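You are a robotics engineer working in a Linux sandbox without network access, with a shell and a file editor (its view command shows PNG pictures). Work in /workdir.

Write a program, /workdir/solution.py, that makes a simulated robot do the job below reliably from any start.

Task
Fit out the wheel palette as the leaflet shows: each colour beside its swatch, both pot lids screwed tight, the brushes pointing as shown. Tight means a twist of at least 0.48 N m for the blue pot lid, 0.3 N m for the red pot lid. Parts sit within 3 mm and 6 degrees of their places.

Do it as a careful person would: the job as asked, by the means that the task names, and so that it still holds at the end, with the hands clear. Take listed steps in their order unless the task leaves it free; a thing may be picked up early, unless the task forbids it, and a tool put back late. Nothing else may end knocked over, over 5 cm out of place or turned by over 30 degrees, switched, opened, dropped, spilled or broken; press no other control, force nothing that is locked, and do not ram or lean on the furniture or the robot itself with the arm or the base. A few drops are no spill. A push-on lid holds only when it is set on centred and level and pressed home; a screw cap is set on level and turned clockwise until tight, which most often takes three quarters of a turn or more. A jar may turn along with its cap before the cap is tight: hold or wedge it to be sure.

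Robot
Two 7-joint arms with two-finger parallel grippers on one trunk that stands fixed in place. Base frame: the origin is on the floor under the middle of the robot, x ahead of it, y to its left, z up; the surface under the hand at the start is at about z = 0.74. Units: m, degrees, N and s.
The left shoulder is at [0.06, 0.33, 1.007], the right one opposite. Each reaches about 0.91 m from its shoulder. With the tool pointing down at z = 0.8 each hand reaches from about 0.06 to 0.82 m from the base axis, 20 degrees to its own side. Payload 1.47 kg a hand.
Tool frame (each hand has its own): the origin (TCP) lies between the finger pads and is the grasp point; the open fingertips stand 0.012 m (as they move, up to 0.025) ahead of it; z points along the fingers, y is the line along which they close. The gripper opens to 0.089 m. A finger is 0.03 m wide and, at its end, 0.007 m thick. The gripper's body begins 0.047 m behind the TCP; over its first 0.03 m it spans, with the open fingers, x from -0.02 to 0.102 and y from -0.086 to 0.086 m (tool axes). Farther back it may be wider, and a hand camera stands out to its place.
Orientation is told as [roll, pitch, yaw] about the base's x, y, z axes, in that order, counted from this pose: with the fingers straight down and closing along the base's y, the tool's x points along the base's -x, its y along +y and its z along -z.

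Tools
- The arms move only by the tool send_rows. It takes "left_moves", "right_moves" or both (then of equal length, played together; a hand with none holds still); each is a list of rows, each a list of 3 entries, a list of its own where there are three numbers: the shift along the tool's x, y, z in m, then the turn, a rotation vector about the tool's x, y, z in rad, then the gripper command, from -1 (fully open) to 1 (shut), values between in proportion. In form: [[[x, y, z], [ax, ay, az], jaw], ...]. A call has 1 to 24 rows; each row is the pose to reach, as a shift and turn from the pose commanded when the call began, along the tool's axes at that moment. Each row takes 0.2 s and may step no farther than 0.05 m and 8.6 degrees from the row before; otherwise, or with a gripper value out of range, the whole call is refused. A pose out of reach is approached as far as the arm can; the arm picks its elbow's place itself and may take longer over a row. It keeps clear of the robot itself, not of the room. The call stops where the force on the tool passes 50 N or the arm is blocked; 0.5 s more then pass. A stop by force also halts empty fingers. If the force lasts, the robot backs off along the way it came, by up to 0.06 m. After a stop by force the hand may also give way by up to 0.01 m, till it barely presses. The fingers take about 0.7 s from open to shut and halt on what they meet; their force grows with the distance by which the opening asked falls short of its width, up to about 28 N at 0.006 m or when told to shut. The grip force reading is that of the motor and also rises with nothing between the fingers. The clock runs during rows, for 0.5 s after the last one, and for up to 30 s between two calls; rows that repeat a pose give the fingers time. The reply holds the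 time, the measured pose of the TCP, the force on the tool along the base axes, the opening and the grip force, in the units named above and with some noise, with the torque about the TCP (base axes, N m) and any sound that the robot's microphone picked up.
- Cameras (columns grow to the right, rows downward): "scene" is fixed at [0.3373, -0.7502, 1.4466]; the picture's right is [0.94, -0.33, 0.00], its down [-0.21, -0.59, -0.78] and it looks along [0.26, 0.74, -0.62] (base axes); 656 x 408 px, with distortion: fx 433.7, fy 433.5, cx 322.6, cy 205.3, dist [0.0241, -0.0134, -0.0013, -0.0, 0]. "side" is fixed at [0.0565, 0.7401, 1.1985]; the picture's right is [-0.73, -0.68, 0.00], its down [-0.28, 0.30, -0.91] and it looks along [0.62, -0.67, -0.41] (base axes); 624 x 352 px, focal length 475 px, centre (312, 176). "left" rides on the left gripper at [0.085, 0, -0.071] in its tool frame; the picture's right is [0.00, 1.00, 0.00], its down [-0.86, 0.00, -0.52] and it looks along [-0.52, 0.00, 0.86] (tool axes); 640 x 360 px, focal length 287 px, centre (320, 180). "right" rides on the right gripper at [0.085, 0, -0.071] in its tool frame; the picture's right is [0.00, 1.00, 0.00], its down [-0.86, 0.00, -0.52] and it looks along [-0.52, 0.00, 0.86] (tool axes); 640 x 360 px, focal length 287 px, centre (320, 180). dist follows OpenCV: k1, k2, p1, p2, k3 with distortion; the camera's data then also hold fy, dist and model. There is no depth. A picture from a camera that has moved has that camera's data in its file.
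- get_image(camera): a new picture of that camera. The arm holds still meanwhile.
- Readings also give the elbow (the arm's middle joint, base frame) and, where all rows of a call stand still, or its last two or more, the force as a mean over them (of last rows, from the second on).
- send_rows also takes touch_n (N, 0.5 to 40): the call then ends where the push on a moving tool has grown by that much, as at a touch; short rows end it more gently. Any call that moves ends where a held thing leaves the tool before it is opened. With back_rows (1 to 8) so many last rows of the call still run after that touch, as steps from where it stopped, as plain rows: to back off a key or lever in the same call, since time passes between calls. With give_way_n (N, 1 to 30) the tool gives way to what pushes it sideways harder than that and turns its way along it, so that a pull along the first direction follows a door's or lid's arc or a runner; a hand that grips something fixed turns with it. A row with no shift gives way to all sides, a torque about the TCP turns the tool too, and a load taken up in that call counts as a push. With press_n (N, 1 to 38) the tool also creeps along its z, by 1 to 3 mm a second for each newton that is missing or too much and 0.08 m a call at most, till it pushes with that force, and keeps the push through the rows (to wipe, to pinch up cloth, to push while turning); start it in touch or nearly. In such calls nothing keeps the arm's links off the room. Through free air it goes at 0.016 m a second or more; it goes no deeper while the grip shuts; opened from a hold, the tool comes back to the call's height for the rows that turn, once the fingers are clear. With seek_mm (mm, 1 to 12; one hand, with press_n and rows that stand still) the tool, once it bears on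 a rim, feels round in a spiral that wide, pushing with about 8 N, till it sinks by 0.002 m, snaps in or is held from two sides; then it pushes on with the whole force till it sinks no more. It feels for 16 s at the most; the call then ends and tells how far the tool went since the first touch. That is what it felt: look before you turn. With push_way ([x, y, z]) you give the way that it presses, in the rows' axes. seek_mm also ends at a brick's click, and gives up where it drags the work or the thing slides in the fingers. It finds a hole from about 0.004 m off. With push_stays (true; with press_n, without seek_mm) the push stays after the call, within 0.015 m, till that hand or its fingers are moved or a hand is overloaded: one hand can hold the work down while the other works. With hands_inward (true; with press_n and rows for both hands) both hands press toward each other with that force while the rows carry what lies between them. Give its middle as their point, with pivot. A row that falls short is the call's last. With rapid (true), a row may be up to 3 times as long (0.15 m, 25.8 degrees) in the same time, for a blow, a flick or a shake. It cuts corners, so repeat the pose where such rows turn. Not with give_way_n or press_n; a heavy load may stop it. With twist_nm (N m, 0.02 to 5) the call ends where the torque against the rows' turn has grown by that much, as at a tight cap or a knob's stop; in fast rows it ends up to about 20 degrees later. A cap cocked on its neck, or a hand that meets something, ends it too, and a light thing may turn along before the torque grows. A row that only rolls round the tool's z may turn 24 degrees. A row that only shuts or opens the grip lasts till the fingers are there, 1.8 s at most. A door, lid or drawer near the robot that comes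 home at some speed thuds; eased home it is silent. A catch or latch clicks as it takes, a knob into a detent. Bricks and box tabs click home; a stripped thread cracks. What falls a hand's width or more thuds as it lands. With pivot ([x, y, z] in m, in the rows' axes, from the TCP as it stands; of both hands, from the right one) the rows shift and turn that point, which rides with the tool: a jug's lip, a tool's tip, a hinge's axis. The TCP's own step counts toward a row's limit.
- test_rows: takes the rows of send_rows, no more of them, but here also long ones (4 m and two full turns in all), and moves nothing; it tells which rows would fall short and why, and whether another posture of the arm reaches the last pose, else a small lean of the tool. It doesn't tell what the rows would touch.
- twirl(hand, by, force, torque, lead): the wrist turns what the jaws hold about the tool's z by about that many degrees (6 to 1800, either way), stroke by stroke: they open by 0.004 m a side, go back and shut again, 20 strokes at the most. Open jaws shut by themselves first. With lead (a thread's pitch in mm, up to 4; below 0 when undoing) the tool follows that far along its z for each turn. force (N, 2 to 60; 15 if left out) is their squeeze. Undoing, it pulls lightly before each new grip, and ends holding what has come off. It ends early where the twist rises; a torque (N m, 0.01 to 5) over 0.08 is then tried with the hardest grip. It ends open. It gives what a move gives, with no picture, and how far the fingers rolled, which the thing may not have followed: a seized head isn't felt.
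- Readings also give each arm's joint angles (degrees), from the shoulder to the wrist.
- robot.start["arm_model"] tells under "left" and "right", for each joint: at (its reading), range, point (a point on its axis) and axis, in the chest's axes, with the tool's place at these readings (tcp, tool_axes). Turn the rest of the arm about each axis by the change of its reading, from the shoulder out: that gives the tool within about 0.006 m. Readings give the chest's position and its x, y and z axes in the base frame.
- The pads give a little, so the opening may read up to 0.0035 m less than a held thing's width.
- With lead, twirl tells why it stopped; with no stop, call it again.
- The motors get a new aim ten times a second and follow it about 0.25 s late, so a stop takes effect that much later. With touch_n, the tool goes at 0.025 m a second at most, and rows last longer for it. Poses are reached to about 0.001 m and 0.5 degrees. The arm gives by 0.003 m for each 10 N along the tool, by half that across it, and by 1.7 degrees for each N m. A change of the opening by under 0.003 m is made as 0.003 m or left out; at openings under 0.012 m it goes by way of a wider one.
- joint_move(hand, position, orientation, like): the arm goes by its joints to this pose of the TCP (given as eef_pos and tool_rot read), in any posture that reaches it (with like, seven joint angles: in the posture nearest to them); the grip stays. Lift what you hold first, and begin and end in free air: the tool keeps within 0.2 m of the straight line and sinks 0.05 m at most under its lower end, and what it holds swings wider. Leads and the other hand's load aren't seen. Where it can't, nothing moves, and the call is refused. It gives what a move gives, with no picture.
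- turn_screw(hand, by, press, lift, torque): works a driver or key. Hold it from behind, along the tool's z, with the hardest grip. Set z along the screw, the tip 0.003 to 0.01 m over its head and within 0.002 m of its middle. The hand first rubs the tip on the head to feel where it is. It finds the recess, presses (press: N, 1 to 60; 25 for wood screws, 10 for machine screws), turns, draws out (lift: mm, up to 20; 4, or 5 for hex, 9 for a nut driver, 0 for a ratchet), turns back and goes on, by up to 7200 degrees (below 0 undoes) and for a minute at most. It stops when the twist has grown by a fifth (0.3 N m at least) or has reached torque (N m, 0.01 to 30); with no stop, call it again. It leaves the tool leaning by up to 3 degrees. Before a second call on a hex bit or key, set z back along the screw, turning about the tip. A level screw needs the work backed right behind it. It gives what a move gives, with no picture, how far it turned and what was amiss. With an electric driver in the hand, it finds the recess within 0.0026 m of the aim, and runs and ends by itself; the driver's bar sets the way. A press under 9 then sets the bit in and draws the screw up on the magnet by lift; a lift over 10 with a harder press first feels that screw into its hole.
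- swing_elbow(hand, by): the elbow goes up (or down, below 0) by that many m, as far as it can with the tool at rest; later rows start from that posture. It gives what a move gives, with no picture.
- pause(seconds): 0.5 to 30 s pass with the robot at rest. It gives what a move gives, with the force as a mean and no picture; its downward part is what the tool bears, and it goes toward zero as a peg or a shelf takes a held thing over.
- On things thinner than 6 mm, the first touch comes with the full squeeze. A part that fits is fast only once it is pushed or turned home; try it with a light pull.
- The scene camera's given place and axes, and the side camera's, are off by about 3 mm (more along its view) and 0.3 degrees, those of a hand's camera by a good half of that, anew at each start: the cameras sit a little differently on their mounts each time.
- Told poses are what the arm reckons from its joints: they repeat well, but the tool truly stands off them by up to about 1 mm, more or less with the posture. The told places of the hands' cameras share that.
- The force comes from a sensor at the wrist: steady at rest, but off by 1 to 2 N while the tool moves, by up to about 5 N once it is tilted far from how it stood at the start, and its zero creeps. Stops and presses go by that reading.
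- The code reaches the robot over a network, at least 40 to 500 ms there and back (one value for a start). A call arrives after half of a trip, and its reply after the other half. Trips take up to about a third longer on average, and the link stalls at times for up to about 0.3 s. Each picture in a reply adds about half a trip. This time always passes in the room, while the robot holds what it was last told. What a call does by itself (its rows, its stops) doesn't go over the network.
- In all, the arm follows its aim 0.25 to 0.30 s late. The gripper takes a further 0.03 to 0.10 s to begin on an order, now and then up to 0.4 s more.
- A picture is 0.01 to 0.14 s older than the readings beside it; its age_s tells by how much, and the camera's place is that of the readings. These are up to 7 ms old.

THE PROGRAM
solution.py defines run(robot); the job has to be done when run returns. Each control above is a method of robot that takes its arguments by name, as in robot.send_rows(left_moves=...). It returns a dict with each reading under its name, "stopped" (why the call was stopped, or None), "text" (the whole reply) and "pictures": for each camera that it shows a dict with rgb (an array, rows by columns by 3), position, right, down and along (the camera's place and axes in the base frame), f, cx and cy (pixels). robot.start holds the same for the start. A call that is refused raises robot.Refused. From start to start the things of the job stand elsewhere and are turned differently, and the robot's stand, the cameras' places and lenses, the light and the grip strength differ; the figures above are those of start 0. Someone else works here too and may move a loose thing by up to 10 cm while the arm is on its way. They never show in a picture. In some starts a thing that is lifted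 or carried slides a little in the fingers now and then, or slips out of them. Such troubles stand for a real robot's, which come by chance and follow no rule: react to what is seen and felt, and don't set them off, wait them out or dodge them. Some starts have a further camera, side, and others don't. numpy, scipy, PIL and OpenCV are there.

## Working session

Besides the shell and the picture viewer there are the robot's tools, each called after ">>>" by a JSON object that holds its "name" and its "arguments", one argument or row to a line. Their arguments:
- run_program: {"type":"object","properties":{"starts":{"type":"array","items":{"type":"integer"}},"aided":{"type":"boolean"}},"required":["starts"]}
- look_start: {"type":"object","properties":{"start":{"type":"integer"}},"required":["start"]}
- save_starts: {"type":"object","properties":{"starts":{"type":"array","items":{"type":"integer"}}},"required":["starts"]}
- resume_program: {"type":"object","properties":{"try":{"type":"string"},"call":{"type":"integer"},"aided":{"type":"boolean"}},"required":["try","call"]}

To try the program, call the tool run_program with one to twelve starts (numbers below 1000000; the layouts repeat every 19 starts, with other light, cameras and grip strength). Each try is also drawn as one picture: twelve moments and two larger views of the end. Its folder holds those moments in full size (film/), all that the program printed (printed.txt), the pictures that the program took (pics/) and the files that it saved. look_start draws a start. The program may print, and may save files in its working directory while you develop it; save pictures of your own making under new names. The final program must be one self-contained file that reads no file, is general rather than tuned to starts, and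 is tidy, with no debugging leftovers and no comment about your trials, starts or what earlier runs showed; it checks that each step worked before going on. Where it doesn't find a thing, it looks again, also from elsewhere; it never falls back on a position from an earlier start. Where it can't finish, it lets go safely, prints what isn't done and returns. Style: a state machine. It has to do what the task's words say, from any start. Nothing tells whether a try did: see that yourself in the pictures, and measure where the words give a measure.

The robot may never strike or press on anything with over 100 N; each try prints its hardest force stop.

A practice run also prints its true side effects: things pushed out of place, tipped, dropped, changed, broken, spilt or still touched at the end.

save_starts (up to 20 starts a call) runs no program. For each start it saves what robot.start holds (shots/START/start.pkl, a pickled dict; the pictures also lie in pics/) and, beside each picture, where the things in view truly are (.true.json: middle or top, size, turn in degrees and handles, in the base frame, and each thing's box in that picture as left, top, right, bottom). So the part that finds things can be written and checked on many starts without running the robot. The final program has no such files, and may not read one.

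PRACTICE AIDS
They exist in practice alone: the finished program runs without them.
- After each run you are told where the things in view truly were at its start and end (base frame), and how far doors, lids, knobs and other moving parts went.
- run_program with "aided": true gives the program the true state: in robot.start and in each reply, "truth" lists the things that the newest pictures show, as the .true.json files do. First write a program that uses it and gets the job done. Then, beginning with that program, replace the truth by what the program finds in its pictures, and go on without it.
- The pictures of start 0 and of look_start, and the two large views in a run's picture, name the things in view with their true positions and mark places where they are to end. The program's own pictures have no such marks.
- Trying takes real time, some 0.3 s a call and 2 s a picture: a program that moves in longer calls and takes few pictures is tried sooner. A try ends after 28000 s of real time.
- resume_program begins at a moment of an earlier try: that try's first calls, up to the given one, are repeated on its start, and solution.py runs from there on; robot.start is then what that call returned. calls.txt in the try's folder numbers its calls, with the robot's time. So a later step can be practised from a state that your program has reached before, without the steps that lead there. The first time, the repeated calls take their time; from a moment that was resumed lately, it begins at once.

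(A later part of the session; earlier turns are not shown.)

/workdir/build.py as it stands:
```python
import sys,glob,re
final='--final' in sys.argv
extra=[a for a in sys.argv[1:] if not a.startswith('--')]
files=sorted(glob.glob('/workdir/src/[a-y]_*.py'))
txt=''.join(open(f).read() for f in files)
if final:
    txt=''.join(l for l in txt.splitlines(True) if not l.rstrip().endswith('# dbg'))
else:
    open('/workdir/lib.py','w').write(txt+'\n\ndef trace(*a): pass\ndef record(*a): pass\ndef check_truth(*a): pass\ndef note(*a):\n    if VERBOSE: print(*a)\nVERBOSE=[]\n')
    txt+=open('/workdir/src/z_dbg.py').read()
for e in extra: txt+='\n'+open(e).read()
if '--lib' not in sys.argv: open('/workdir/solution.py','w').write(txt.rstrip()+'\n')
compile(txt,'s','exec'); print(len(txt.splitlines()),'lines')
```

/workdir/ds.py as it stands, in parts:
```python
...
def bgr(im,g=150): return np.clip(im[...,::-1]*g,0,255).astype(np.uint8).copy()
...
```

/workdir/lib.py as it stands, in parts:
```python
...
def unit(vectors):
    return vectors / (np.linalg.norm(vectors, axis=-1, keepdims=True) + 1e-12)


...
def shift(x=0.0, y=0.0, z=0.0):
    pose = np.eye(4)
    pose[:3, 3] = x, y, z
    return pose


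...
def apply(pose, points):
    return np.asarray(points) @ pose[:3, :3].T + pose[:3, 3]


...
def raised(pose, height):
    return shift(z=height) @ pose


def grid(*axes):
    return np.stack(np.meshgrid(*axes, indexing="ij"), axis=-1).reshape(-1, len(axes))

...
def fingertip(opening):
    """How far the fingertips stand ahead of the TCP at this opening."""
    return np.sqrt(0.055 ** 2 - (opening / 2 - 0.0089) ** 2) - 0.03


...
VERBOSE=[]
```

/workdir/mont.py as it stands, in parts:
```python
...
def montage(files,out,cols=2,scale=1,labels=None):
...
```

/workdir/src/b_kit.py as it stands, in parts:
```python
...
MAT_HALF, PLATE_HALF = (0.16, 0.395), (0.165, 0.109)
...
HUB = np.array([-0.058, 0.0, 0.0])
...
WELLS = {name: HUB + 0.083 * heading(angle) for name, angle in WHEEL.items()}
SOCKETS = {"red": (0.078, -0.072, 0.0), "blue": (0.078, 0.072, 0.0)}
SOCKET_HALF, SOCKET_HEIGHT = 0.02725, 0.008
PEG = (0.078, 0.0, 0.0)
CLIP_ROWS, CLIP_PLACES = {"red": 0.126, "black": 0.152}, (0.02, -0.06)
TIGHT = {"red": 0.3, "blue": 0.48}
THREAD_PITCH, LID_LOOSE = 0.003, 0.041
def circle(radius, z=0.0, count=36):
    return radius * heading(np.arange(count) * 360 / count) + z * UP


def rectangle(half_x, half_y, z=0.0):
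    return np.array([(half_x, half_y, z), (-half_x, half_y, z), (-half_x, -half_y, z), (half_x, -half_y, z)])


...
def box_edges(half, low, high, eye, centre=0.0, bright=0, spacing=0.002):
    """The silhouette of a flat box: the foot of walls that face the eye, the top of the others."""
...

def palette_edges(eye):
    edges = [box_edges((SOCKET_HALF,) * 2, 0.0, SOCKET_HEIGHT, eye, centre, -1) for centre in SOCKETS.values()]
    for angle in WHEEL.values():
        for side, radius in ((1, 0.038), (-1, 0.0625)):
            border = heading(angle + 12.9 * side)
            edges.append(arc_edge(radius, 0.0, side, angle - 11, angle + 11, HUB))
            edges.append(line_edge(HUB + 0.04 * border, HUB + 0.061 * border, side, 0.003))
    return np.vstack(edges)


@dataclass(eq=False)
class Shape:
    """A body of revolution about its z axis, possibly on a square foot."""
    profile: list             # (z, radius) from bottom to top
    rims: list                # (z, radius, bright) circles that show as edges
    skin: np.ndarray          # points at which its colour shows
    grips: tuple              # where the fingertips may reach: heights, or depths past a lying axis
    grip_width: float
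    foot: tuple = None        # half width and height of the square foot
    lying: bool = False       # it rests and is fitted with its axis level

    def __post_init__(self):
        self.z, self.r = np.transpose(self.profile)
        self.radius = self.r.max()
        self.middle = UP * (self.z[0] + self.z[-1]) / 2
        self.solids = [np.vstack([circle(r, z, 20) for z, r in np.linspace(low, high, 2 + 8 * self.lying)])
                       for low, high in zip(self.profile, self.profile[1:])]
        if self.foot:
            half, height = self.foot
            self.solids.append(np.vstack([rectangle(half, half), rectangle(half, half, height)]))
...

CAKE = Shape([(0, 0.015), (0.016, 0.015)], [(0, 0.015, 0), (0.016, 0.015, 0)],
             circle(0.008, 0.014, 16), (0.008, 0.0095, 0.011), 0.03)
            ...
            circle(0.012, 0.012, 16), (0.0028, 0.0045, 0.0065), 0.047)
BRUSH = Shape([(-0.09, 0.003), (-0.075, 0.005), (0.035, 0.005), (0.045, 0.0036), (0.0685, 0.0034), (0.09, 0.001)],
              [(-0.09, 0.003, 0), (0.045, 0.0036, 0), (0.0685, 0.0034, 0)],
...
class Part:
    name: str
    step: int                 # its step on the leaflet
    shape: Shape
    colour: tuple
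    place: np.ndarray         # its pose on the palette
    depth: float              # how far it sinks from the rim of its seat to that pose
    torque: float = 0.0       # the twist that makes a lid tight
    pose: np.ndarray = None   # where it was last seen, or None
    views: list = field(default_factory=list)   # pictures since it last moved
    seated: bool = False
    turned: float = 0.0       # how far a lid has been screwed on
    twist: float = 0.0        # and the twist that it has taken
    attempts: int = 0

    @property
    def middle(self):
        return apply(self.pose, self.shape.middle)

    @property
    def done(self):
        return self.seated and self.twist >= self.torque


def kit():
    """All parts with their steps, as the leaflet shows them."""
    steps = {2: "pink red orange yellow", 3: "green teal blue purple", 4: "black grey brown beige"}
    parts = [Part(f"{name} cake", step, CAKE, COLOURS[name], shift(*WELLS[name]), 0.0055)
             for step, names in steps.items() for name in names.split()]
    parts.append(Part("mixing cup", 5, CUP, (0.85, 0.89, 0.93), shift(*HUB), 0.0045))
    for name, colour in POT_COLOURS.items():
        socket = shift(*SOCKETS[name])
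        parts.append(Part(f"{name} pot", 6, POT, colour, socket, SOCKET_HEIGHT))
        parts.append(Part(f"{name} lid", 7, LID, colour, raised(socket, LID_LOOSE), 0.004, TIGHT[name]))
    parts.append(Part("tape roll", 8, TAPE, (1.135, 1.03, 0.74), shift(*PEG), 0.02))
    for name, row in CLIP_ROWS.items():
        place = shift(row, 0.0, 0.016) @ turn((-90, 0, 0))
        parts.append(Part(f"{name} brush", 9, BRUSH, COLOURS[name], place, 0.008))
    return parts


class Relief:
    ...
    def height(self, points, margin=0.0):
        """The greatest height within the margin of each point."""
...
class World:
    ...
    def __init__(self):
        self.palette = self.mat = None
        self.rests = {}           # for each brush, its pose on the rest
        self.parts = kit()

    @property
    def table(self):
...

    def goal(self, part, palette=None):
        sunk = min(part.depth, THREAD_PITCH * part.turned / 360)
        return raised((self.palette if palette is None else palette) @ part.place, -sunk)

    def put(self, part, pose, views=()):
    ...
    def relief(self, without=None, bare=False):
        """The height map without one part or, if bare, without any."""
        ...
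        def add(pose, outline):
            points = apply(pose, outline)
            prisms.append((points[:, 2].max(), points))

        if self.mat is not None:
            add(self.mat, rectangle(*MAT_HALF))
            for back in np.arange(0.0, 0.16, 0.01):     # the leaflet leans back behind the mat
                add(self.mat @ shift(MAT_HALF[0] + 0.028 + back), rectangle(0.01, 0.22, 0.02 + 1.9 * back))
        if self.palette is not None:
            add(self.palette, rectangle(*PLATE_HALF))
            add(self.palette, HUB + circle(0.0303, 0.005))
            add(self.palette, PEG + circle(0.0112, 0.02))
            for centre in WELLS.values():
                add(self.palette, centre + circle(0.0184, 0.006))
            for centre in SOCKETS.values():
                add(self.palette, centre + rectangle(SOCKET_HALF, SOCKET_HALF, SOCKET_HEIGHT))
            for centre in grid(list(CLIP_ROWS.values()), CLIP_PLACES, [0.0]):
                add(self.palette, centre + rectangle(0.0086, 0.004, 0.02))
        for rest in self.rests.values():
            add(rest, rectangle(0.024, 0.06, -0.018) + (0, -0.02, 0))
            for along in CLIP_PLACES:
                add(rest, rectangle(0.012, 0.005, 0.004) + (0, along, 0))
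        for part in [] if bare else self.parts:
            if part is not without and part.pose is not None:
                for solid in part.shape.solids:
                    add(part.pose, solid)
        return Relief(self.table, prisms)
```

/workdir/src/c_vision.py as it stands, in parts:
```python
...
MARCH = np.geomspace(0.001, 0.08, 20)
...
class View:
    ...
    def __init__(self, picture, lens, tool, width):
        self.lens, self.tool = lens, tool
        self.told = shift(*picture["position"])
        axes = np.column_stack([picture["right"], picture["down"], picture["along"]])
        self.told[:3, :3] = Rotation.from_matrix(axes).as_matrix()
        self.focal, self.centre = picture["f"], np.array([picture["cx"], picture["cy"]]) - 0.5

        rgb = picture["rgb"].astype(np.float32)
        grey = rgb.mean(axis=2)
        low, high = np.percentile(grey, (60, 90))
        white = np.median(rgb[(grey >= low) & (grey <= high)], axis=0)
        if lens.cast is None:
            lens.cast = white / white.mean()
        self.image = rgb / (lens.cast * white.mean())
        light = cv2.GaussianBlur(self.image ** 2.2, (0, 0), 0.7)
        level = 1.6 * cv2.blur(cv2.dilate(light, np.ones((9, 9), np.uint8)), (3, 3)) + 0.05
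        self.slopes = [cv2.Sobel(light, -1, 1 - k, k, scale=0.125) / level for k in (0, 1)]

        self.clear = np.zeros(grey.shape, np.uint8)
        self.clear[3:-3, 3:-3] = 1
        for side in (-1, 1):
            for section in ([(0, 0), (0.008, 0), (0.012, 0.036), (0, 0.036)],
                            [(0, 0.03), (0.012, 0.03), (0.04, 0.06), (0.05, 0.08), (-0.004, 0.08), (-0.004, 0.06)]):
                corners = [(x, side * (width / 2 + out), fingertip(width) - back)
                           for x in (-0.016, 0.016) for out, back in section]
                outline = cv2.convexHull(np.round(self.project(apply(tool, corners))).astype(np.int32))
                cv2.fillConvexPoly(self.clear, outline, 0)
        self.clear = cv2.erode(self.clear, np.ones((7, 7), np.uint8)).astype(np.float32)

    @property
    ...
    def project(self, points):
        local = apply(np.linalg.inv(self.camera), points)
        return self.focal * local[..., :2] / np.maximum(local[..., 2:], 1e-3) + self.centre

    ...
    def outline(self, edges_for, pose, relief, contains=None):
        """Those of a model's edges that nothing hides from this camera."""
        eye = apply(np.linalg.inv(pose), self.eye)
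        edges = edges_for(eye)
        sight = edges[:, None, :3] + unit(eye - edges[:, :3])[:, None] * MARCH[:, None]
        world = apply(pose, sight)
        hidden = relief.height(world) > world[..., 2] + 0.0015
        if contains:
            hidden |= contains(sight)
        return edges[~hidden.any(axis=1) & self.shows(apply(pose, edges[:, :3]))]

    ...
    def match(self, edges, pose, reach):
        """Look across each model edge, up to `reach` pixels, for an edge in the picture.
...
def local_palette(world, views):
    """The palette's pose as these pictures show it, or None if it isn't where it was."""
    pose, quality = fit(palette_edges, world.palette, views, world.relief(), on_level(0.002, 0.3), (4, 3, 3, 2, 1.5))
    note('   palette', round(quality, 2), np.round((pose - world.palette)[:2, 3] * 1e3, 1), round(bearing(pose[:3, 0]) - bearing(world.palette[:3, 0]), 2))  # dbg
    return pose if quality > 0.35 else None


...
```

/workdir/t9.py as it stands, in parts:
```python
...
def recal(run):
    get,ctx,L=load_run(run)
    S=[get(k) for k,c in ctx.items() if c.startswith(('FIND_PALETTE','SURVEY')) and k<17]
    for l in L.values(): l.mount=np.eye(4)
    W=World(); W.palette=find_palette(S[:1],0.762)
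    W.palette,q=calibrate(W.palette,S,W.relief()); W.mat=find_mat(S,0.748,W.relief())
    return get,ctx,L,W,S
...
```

View /workdir/v/a.png

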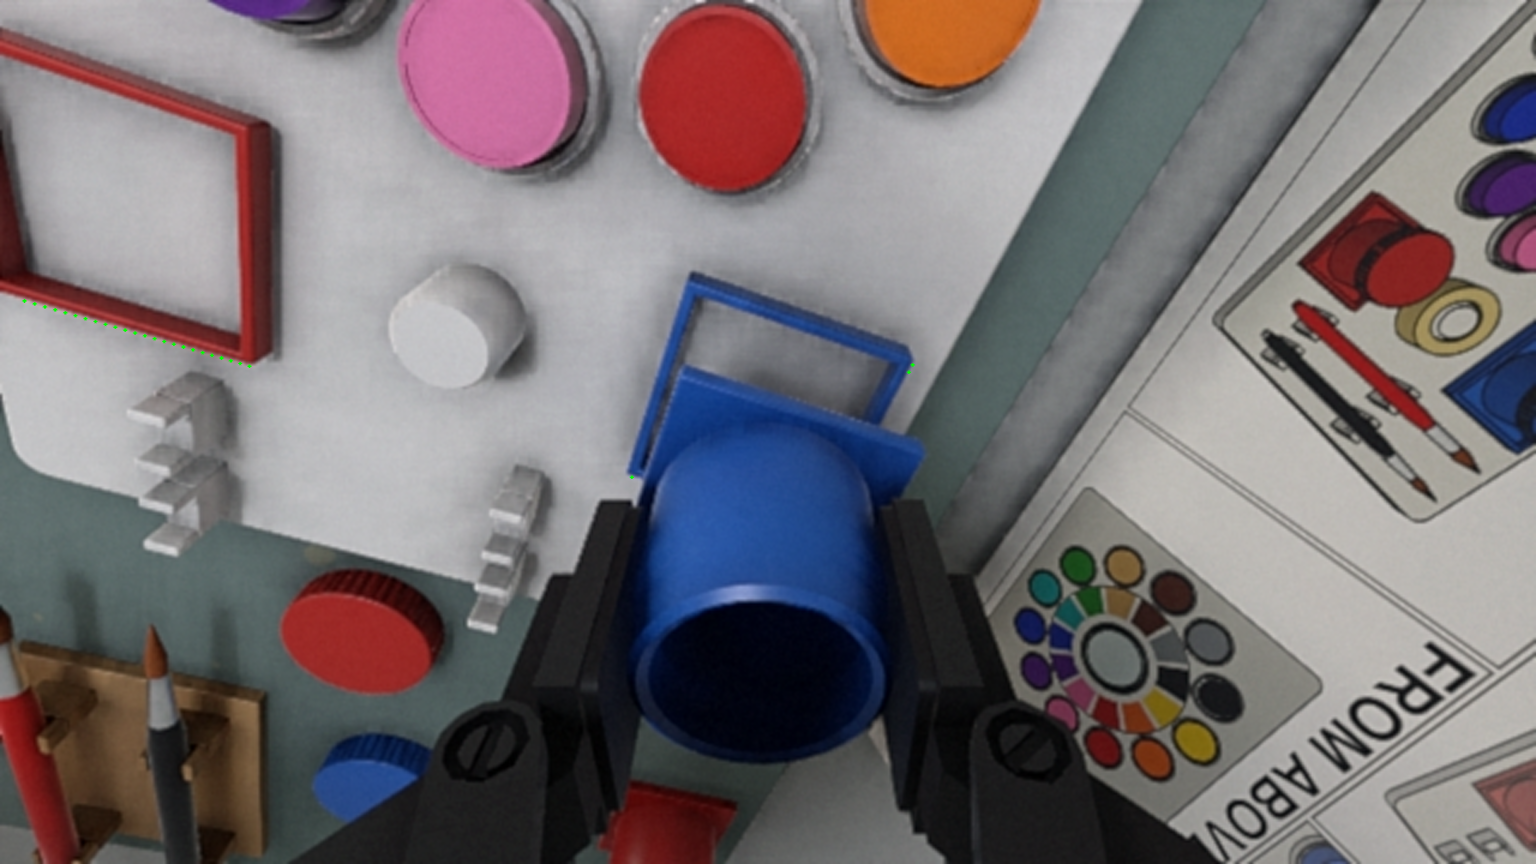

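```bash
cd /workdir && for r in runs/012_start0 runs/012_start3; do awk '/^SEAT/{f=1; printf "\n%s: ", $0; next} /^[A-Z]/{f=0} f&&/miss/{match($0,/miss \[[^]]*\]/); printf "%s ", substr($0,RSTART+5,RLENGTH-5)}' $r/trace.txt | tr -s ' ' | head -26; done
```

```text
SEAT yellow cake: [ 0. 0.1 -0.2] [0. 0.3 0.1] [ 0. 0.5 -0.4] [-0.2 0.3 7.3] 
SEAT orange cake: [ 0.2 0.2 -0.3] [ 0.1 0. -0.2] [ 0.5 0.4 -0.2] [ 0.7 -0.1 7. ] 
SEAT red cake: [-0.3 0.2 0.4] [ 0.2 -0.1 0.4] [-0.6 0.5 -1.1] [ 0.7 -0.2 7.7] 
SEAT pink cake: [0.9 0.3 0.8] [0.1 0.1 0.5] [0.7 0.2 4.9] 
SEAT purple cake: [-0. 0. 0.3] [-0.1 0.3 0.5] [-0.4 -0.6 -0.6] [-0. -0.8 8.5] [ 1.9 0.6 -5.9] 
SEAT blue cake: [ 0.6 0.1 -0.5] [-0.4 0.2 0.4] [ 0.5 -0. 6.4] 
SEAT green cake: [0.1 0.5 0.2] [ 0. 0.7 -0.3] [ 0.3 0.3 -0.4] [ 0.6 -0. 7.1] 
SEAT teal cake: [ 0.1 0.1 -0.5] [ 0.3 -0.5 0.3] [ 0.7 -0.2 7.3] 
SEAT black cake: [-0.7 -0.3 -0.3] [ 0.2 0.4 -0.7] [1.1 0.2 7.2] 
SEAT grey cake: [ 0.1 -0.4 0.7] [0.1 0.3 0.4] [ 0.3 -0.2 -0.6] [ 0.4 -0. 8. ] [-0.4 3.3 -5.7] 
SEAT brown cake: [ 0.4 -0.3 -0.3] [ 0.2 -0.5 -0.6] [0.1 0.3 0. ] [0.8 0.5 7.4] 
SEAT beige cake: [ 0.5 -0.2 -0.3] [ 0.3 0. -0.3] [ 0.5 -0.2 -0.2] [ 1.3 -0.9 8.3] [ 1.1 3. -5.9] 
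SEAT mixing cup: [ 0.2 0.5 -0.3] [ 0.5 -0.2 0.2] [0.7 0.4 5.6] 
SEAT blue pot: [-0.1 -0.1 -0.4] [-0.1 0. -0.3] [ 0.8 -0.3 12.7] [ 1.1 0. -2.9] 
SEAT blue pot: [ 0.8 0.6 -0. ] [ 0.8 0.3 -0.3] [ 0.6 0.6 -0.4] [1.1 1.1 2.6] 
SEAT blue pot: [0.3 0.7 0.8] [0.4 0.6 0.7] [ 0.7 0.6 13. ] [-2.8 0.4 -8.1] 
SEAT red pot: [ 0.4 0.2 -0.3] [-0.2 0.5 -0.4] [-0. -0.1 4.9] 
SEAT blue lid: [-0.1 0.5 0.1] [-0.1 0.4 0.6] [0.8 0.7 8.4] [-3.6 -0.6 -3.7] 
SEAT red lid: [-0.3 0. -0.3] [-0.1 0.3 0.1] [-0.3 0.4 4.5] 
SEAT tape roll: [ 0. 0.5 -0.1] [-0.4 -0.4 -0. ] [-0.6 0.6 7.3] 
SEAT red brush: [ 0.3 -0.6 -0.3] [-0.6 0.5 0.1] [ 1.4 -0.1 2.4] 
SEAT black brush: [ 0.1 0.9 -0.3] [-0.6 1. -0.8] [-0.3 0.2 -0.1] [0.1 0.2 0.2] 
SEAT yellow cake: [ 0.4 -0.4 -0.3] [ 0. -0.4 0.4] [ 0.2 0.3 -0.5] [-0.3 0.3 6. ] 
SEAT orange cake: [-0.2 0.1 0.7] [0.3 0.5 0.1] [0.5 0.1 0.6] [-0.3 -0.1 7.1] 
SEAT red cake: [ 0.4 -0.2 0.2] [ 0.7 -0.1 0.1] [0.1 0.1 0. ] [ 0.4 -0.2 7.7] 
SEAT pink cake: [ 0.6 0.2 -0.8] [0.4 0.4 0. ] [ 0.9 -0.4 8.6] [-1.5 -1.8 -3.5] 
SEAT purple cake: [-0.4 0.4 -0.4] [ 0.2 -0.1 -0.8] [ 0.7 -0.7 4.9] 
SEAT blue cake: [ 0.6 -0.6 0.4] [0.5 0.2 0.2] [ 1. -0.6 8. ] 
SEAT green cake: [-0. 0.1 -0.5] [ 0.1 0.6 -0.3] [-0. -0.1 -0.2] [1.2 0.7 7.2] 
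SEAT teal cake: [ 0.5 -0.1 -0.8] [-0.1 -0.6 0.3] [ 0.4 -0.4 7.4] 
SEAT black cake: [-0.1 0.5 -0.1] [-0.2 -0.4 0.2] [ 0.2 -0.3 7.7] 
SEAT grey cake: [-0.4 -0.1 0.3] [-0. -0.1 0.2] [ 0.5 0. -0. ] [0.3 0.7 7.6] 
SEAT brown cake: [ 1. -0. 0.3] [ 0.1 -0.4 0.2] [-0.1 -0.5 -0.8] [ 0.7 -0.6 7.8] 
SEAT beige cake: [-0. 0.1 0.1] [0.9 0.1 0.1] [-0.2 0.4 -0.3] [1. 0.9 4.2] 
SEAT mixing cup: [ 1.4 -0.2 0.3] [ 0.7 0.1 -0.2] [0. 0.5 9.2] [-1.4 -0. -3. ] 
SEAT mixing cup: [-0.5 0.4 -0.1] [-0.2 0.6 -0.1] [ 0.1 0.2 -0.3] [0.5 0.2 5.4] 
SEAT mixing cup: [-0.3 0.2 -0.4] [ 0.2 -0.1 -0.2] [-0.5 0. 0.6] [0.4 0.1 5.6] 
SEAT mixing cup: [ 0.2 -0.4 0.3] [-0.4 -0.5 -0.2] [-0.3 -1.2 9.5] [-8.4 -4.1 -0.9] 
SEAT mixing cup: [-0.6 -0.4 0.1] [-0.3 -0.3 -0.6] [-0.2 -0.1 -0.2] [-0.2 -0.2 5.5] 
SEAT mixing cup: [-0.1 0.3 -0.1] [-0.1 0. 0.2] [ 0.5 -0.3 5.5] 
SEAT blue pot: [ 0.5 -0.1 0.4] [ 0.1 0.4 -0.3] [ 0.5 -0.2 11.9] [-3.6 -4. -4.1] 
SEAT blue pot: [-0. 0.2 -0. ] [ 0.1 0.1 -0. ] [ 0.4 0.3 11.7] [ 4.1 2.4 -3. ] 
SEAT blue pot: [-0.8 0.7 0.3] [-0.2 -0.5 -0.4] [0.2 0.2 4.3] 
SEAT blue pot: [0.1 0.1 0.1] [0. 0.2 0.3] [ 0.2 0.2 13. ] [-1. -2.5 -9.2] 
SEAT red pot: [-0.4 -0.1 -0.3] [-0. 0.5 -0.4] [ 0.2 0.6 12.8] [ -1.8 -1.4 -10.6] 
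SEAT blue lid: [ 0.5 0.3 -0.4] [ 0.1 -0.2 0.7] [ 0.2 -0.3 -0.1] [0.5 0. 9.2] [-2. -4.4 -3.9] 
SEAT red lid: [-0.1 -0.4 0.6] [-0.3 -0.2 -0.6] [0.2 0.1 9.6] [-2.8 -1.4 -4.5] 
```

```bash
cd /workdir && cp -r src old/src_v1 && python - <<'E'
import re
def sub(path, old, new, count=1):
    s=open(path).read()
    assert s.count(old)>=1, (path, old)
    assert count!=1 or s.count(old)==1, (path, old, s.count(old))
    open(path,'w').write(s.replace(old,new))
B='src/b_kit.py'; C='src/c_vision.py'
sub(B,'SOCKET_HALF, SOCKET_HEIGHT = 0.02725, 0.008','SOCKET_INNER, SOCKET_OUTER, SOCKET_HEIGHT = 0.02475, 0.02725, 0.008')
sub(B,'''def palette_edges(eye):
    edges = [box_edges((SOCKET_HALF,) * 2, 0.0, SOCKET_HEIGHT, eye, centre, -1) for centre in SOCKETS.values()]
''','''def palette_edges(eye):
    edges = []
    for centre in SOCKETS.values():
        edges.append(box_edges((SOCKET_OUTER,) * 2, 0.0, SOCKET_HEIGHT, eye, centre, -1))
        edges.append(box_edges((SOCKET_INNER,) * 2, SOCKET_HEIGHT, 0.0, eye, centre, 1))
''')
sub(B,'''@dataclass(eq=False)
class Shape:''','''def wall(inner, outer):
    """The convex pieces of a wall between two closed outlines."""
    return list(np.stack([inner, outer, np.roll(inner, 1, axis=0), np.roll(outer, 1, axis=0)], axis=1))


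def palette_tops():
    """The top faces of the plate, the peg, the clips and the walls of all seats."""
    tops = [rectangle(*PLATE_HALF), PEG + circle(0.0112, 0.02)]
    tops += [centre + rectangle(0.0086, 0.004, 0.02) for centre in grid(list(CLIP_ROWS.values()), CLIP_PLACES, [0.0])]
    tops += wall(HUB + circle(0.0285, 0.005, 20), HUB + circle(0.0305, 0.005, 20))
    for centre in WELLS.values():
        tops += wall(centre + circle(0.0165, 0.006, 12), centre + circle(0.0187, 0.006, 12))
    for centre in SOCKETS.values():
        tops += wall(*(centre + rectangle(half, half, SOCKET_HEIGHT) for half in (SOCKET_INNER, SOCKET_OUTER)))
    return tops


@dataclass(eq=False)
class Shape:''')
sub(B,'''    lying: bool = False       # it rests and is fitted with its axis level
''','''    lying: bool = False       # it rests and is fitted with its axis level
    hollow: bool = False      # it goes over its seat, not into it
''')
s=open(B).read()
a=s.index('CAKE = Shape'); b=s.index('BRUSH = Shape')
s=s[:a]+'''CAKE = Shape([(0, 0.015), (0.016, 0.015)], [(0, 0.0147, 0), (0.016, 0.015, 0)],
             circle(0.008, 0.014, 16), (0.008, 0.0095, 0.011), 0.03)
CUP = Shape([(0, 0.027), (0.022, 0.027)], [(0, 0.027, 0), (0.0217, 0.0271, 1), (0.0217, 0.0242, -1)],
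            circle(0.014, 0.003, 16), (0.009, 0.012, 0.015), 0.054)
TAPE = Shape([(0, 0.0207), (0.018, 0.0207)], [(0, 0.0206, 0), (0.018, 0.0209, 0), (0.018, 0.0122, 0)],
             circle(0.0162, 0.018, 16), (0.007, 0.0095, 0.012), 0.041, hollow=True)
POT = Shape([(0, 0.021), (0.034, 0.021), (0.0341, 0.0195), (0.045, 0.0195)],
            [(0.045, 0.0195, 0), (0.045, 0.0165, 0)],
            circle(0.014, 0.02, 16), (0.018, 0.023), 0.042, foot=(0.0238, 0.004))
LID = Shape([(0, 0.0233), (0.0125, 0.0233)], [(0, 0.0233, 0), (0.0125, 0.0233, 0)],
            circle(0.012, 0.012, 16), (0.0028, 0.0045, 0.0065), 0.047, hollow=True)
'''+s[b:]
open(B,'w').write(s)
sub(B,'''    torque: float = 0.0       # the twist that makes a lid tight
''','''    torque: float = 0.0       # the twist that makes a lid tight
    pot: "Part" = None        # and the pot that it closes
''')
sub(B,'''        parts.append(Part(f"{name} pot", 6, POT, colour, socket, SOCKET_HEIGHT))
        parts.append(Part(f"{name} lid", 7, LID, colour, raised(socket, LID_LOOSE), 0.004, TIGHT[name]))
''','''        pot = Part(f"{name} pot", 6, POT, colour, socket, SOCKET_HEIGHT)
        parts += [pot, Part(f"{name} lid", 7, LID, colour, raised(socket, LID_LOOSE), 0.004, TIGHT[name], pot)]
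''')
sub(B,'''    def goal(self, part, palette=None):
        sunk = min(part.depth, THREAD_PITCH * part.turned / 360)
        return raised((self.palette if palette is None else palette) @ part.place, -sunk)
''','''    def goal(self, part):
        goal = self.palette @ part.place
        if part.pot and part.pot.seated:
            goal[:2, 3] = part.pot.pose[:2, 3]
        return raised(goal, -min(part.depth, THREAD_PITCH * part.turned / 360))

    def move_palette(self, palette):
        for part in self.parts:
            if part.seated:
                part.pose, part.views = palette @ np.linalg.inv(self.palette) @ part.pose, []
        self.palette = palette

    def covered(self, part):
        return any(other.pot is part and other.seated for other in self.parts)
''')
s=open(B).read()
a=s.index("            add(self.palette, rectangle(*PLATE_HALF))"); b=s.index("        for rest in self.rests.values():")
s=s[:a]+'''            for top in self.palette_tops:
                add(self.palette, top)
'''+s[b:]
s=s.replace('''        self.parts = kit()
''','''        self.parts = kit()
        self.palette_tops = palette_tops()
''')
open(B,'w').write(s)

sub(C,'''        self.clear = np.zeros(grey.shape, np.uint8)
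        self.clear[3:-3, 3:-3] = 1
''','''        self.clear = np.zeros(grey.shape, np.float32)
        self.clear[6:-6, 6:-6] = 1
''')
sub(C,'''                corners = [(x, side * (width / 2 + out), fingertip(width) - back)
                           for x in (-0.016, 0.016) for out, back in section]
                outline = cv2.convexHull(np.round(self.project(apply(tool, corners))).astype(np.int32))
                cv2.fillConvexPoly(self.clear, outline, 0)
        self.clear = cv2.erode(self.clear, np.ones((7, 7), np.uint8)).astype(np.float32)
''','''                self.mask(apply(tool, [(x, side * (width / 2 + out), fingertip(width) - back)
                                       for x in (-0.016, 0.016) for out, back in section]))

    def mask(self, points):
        """Leave out what lies behind the hull of these points."""
        outline = cv2.convexHull(np.round(self.project(points)).astype(np.int32))
        cv2.fillConvexPoly(self.clear, outline, 0)
        cv2.polylines(self.clear, [outline], True, 0, 6)
''')
sub(C,'''        sight = edges[:, None, :3] + unit(eye - edges[:, :3])[:, None] * MARCH[:, None]
        world = apply(pose, sight)
        hidden = relief.height(world) > world[..., 2] + 0.0015
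''','''        sight = edges[:, None, :3] + unit(eye - edges[:, :3])[:, None] * MARCH[:, None]
        world = apply(pose, sight)
        aside = np.linalg.norm((world - world[:, :1])[..., :2], axis=2) > 1.2 * relief.CELL
        hidden = aside & (relief.height(world) > world[..., 2] + 0.0015)
''')
E
export OMP_NUM_THREADS=1 OPENBLAS_NUM_THREADS=1; python build.py --lib; cat t3.py; cat > t11.py <<'E'
from ds import *
from t9 import recal
import mont,lib
lib.VERBOSE.append(1)
get,ctx,L,W,S=recal('runs/012_start0')
parts={p.name:p for p in W.parts}
ims=[]
def show(v,pose,rel):
    im=cv2.resize(bgr(v.image,170),None,fx=1.5,fy=1.5,interpolation=cv2.INTER_CUBIC)
    e=v.outline(palette_edges,pose,rel)
    P,g,o,d=v.match(e,pose,3)
    for q,dd,oo in zip(v.project(P),d,o):
        q=(q+0.5)*1.5-0.5; cv2.circle(im,tuple(np.round(q*8).astype(int)),10,(0,0,255) if dd<0.5 else (0,255,0) if abs(oo)<1 else (0,255,255),-1,cv2.LINE_AA,3)
    return im
for k,n,step in ((46,'grey cake',4),(58,'blue pot',6),(70,'blue lid',7),(87,'red brush',9)):
    for p in W.parts:
        if p.step<step: p.pose=W.goal(p)
    v=get(k); p=parts[n]
    if n=='blue pot':
        for s in p.shape.solids: v.mask(apply(shift(0.695,-0.0775,0.8028),s))
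    pose=local_palette(W,[v]); ims.append(show(v,pose if pose is not None else W.palette,W.relief()))
mont.montage(ims,'v/a.png',cols=2)
E
python t11.py
```

```text
1568 lines
from ds import *
import time,sys,lib
if len(sys.argv)>1: lib.VERBOSE.append(1)
NAME={'mixing cup':'mixing cup','tape roll':'masking tape roll','blue pot':'blue water pot'}
def one(s):
    run=RUNS[s]
    pal,mat,ls=pickle.load(open(f'v/cal{s}.pkl','rb'))
    V=views_of(run,lenses=dict(left=ls[0],right=ls[1])); W=World(); W.palette=pal; W.mat=mat; T=truth(s)
    t0=time.time(); out=[]
    for p in sorted(W.parts,key=lambda p:(p.shape is CAKE,-angle_between(np.array(p.colour),np.ones(3)),p.colour[0])):
        p.pose=find_part(W,p,V,mat[:2,3]-(0.34,0.5),mat[:2,3]+(0.24,0.5),False)
        n=NAME.get(p.name,p.name.replace('cake','colour cake'))
        if p.pose is None: out.append(f'!!{p.name}:NONE'); continue
        if n in T:
            d=(p.middle-T[n]['centre'])*1e3; tl=tilt_of(p.shape,p.pose)
            bad='!!' if np.linalg.norm(d)>2 or abs(tl-T[n]['tilt'])>5 else ''
            out.append(f"{bad}{p.name[:4]}:{p.score:.2f}/{np.linalg.norm(d):.1f}"+(f"/t{tl:.0f}v{T[n]['tilt']}" if tl>0.5 or T[n]['tilt'] else ''))
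        else: out.append(f'{p.name}:{p.score:.2f}'+str(np.round(p.middle,4).tolist()).replace(' ','')+(f'{np.round(p.pose[:3,2],2)}' if p.shape.lying else f'y{yaw(p.pose)%90:.1f}' if p.shape.foot else ''))
    pickle.dump(W,open(f'v/world{s}.pkl','wb'))
    return ' '.join([str(s),'%.1fs'%(time.time()-t0),*out])
if __name__=='__main__':
    from multiprocessing import Pool
    cv2.setNumThreads(1)
    for r in Pool(2).imap(one,[int(a) for a in sys.argv[1:]] or sorted(RUNS)): print(r)
palette score 0.7370423674583435
mat 0.11690817773342133 0.5464812734962219
   palette 0.9 [ 0.4 -0.3] -0.01
   palette 0.74 [0.  0.4] -0.05
   palette 0.48 [-0.2  0.1] -0.17
   palette 0.09 [ 0.7 -0.1] -0.05
```

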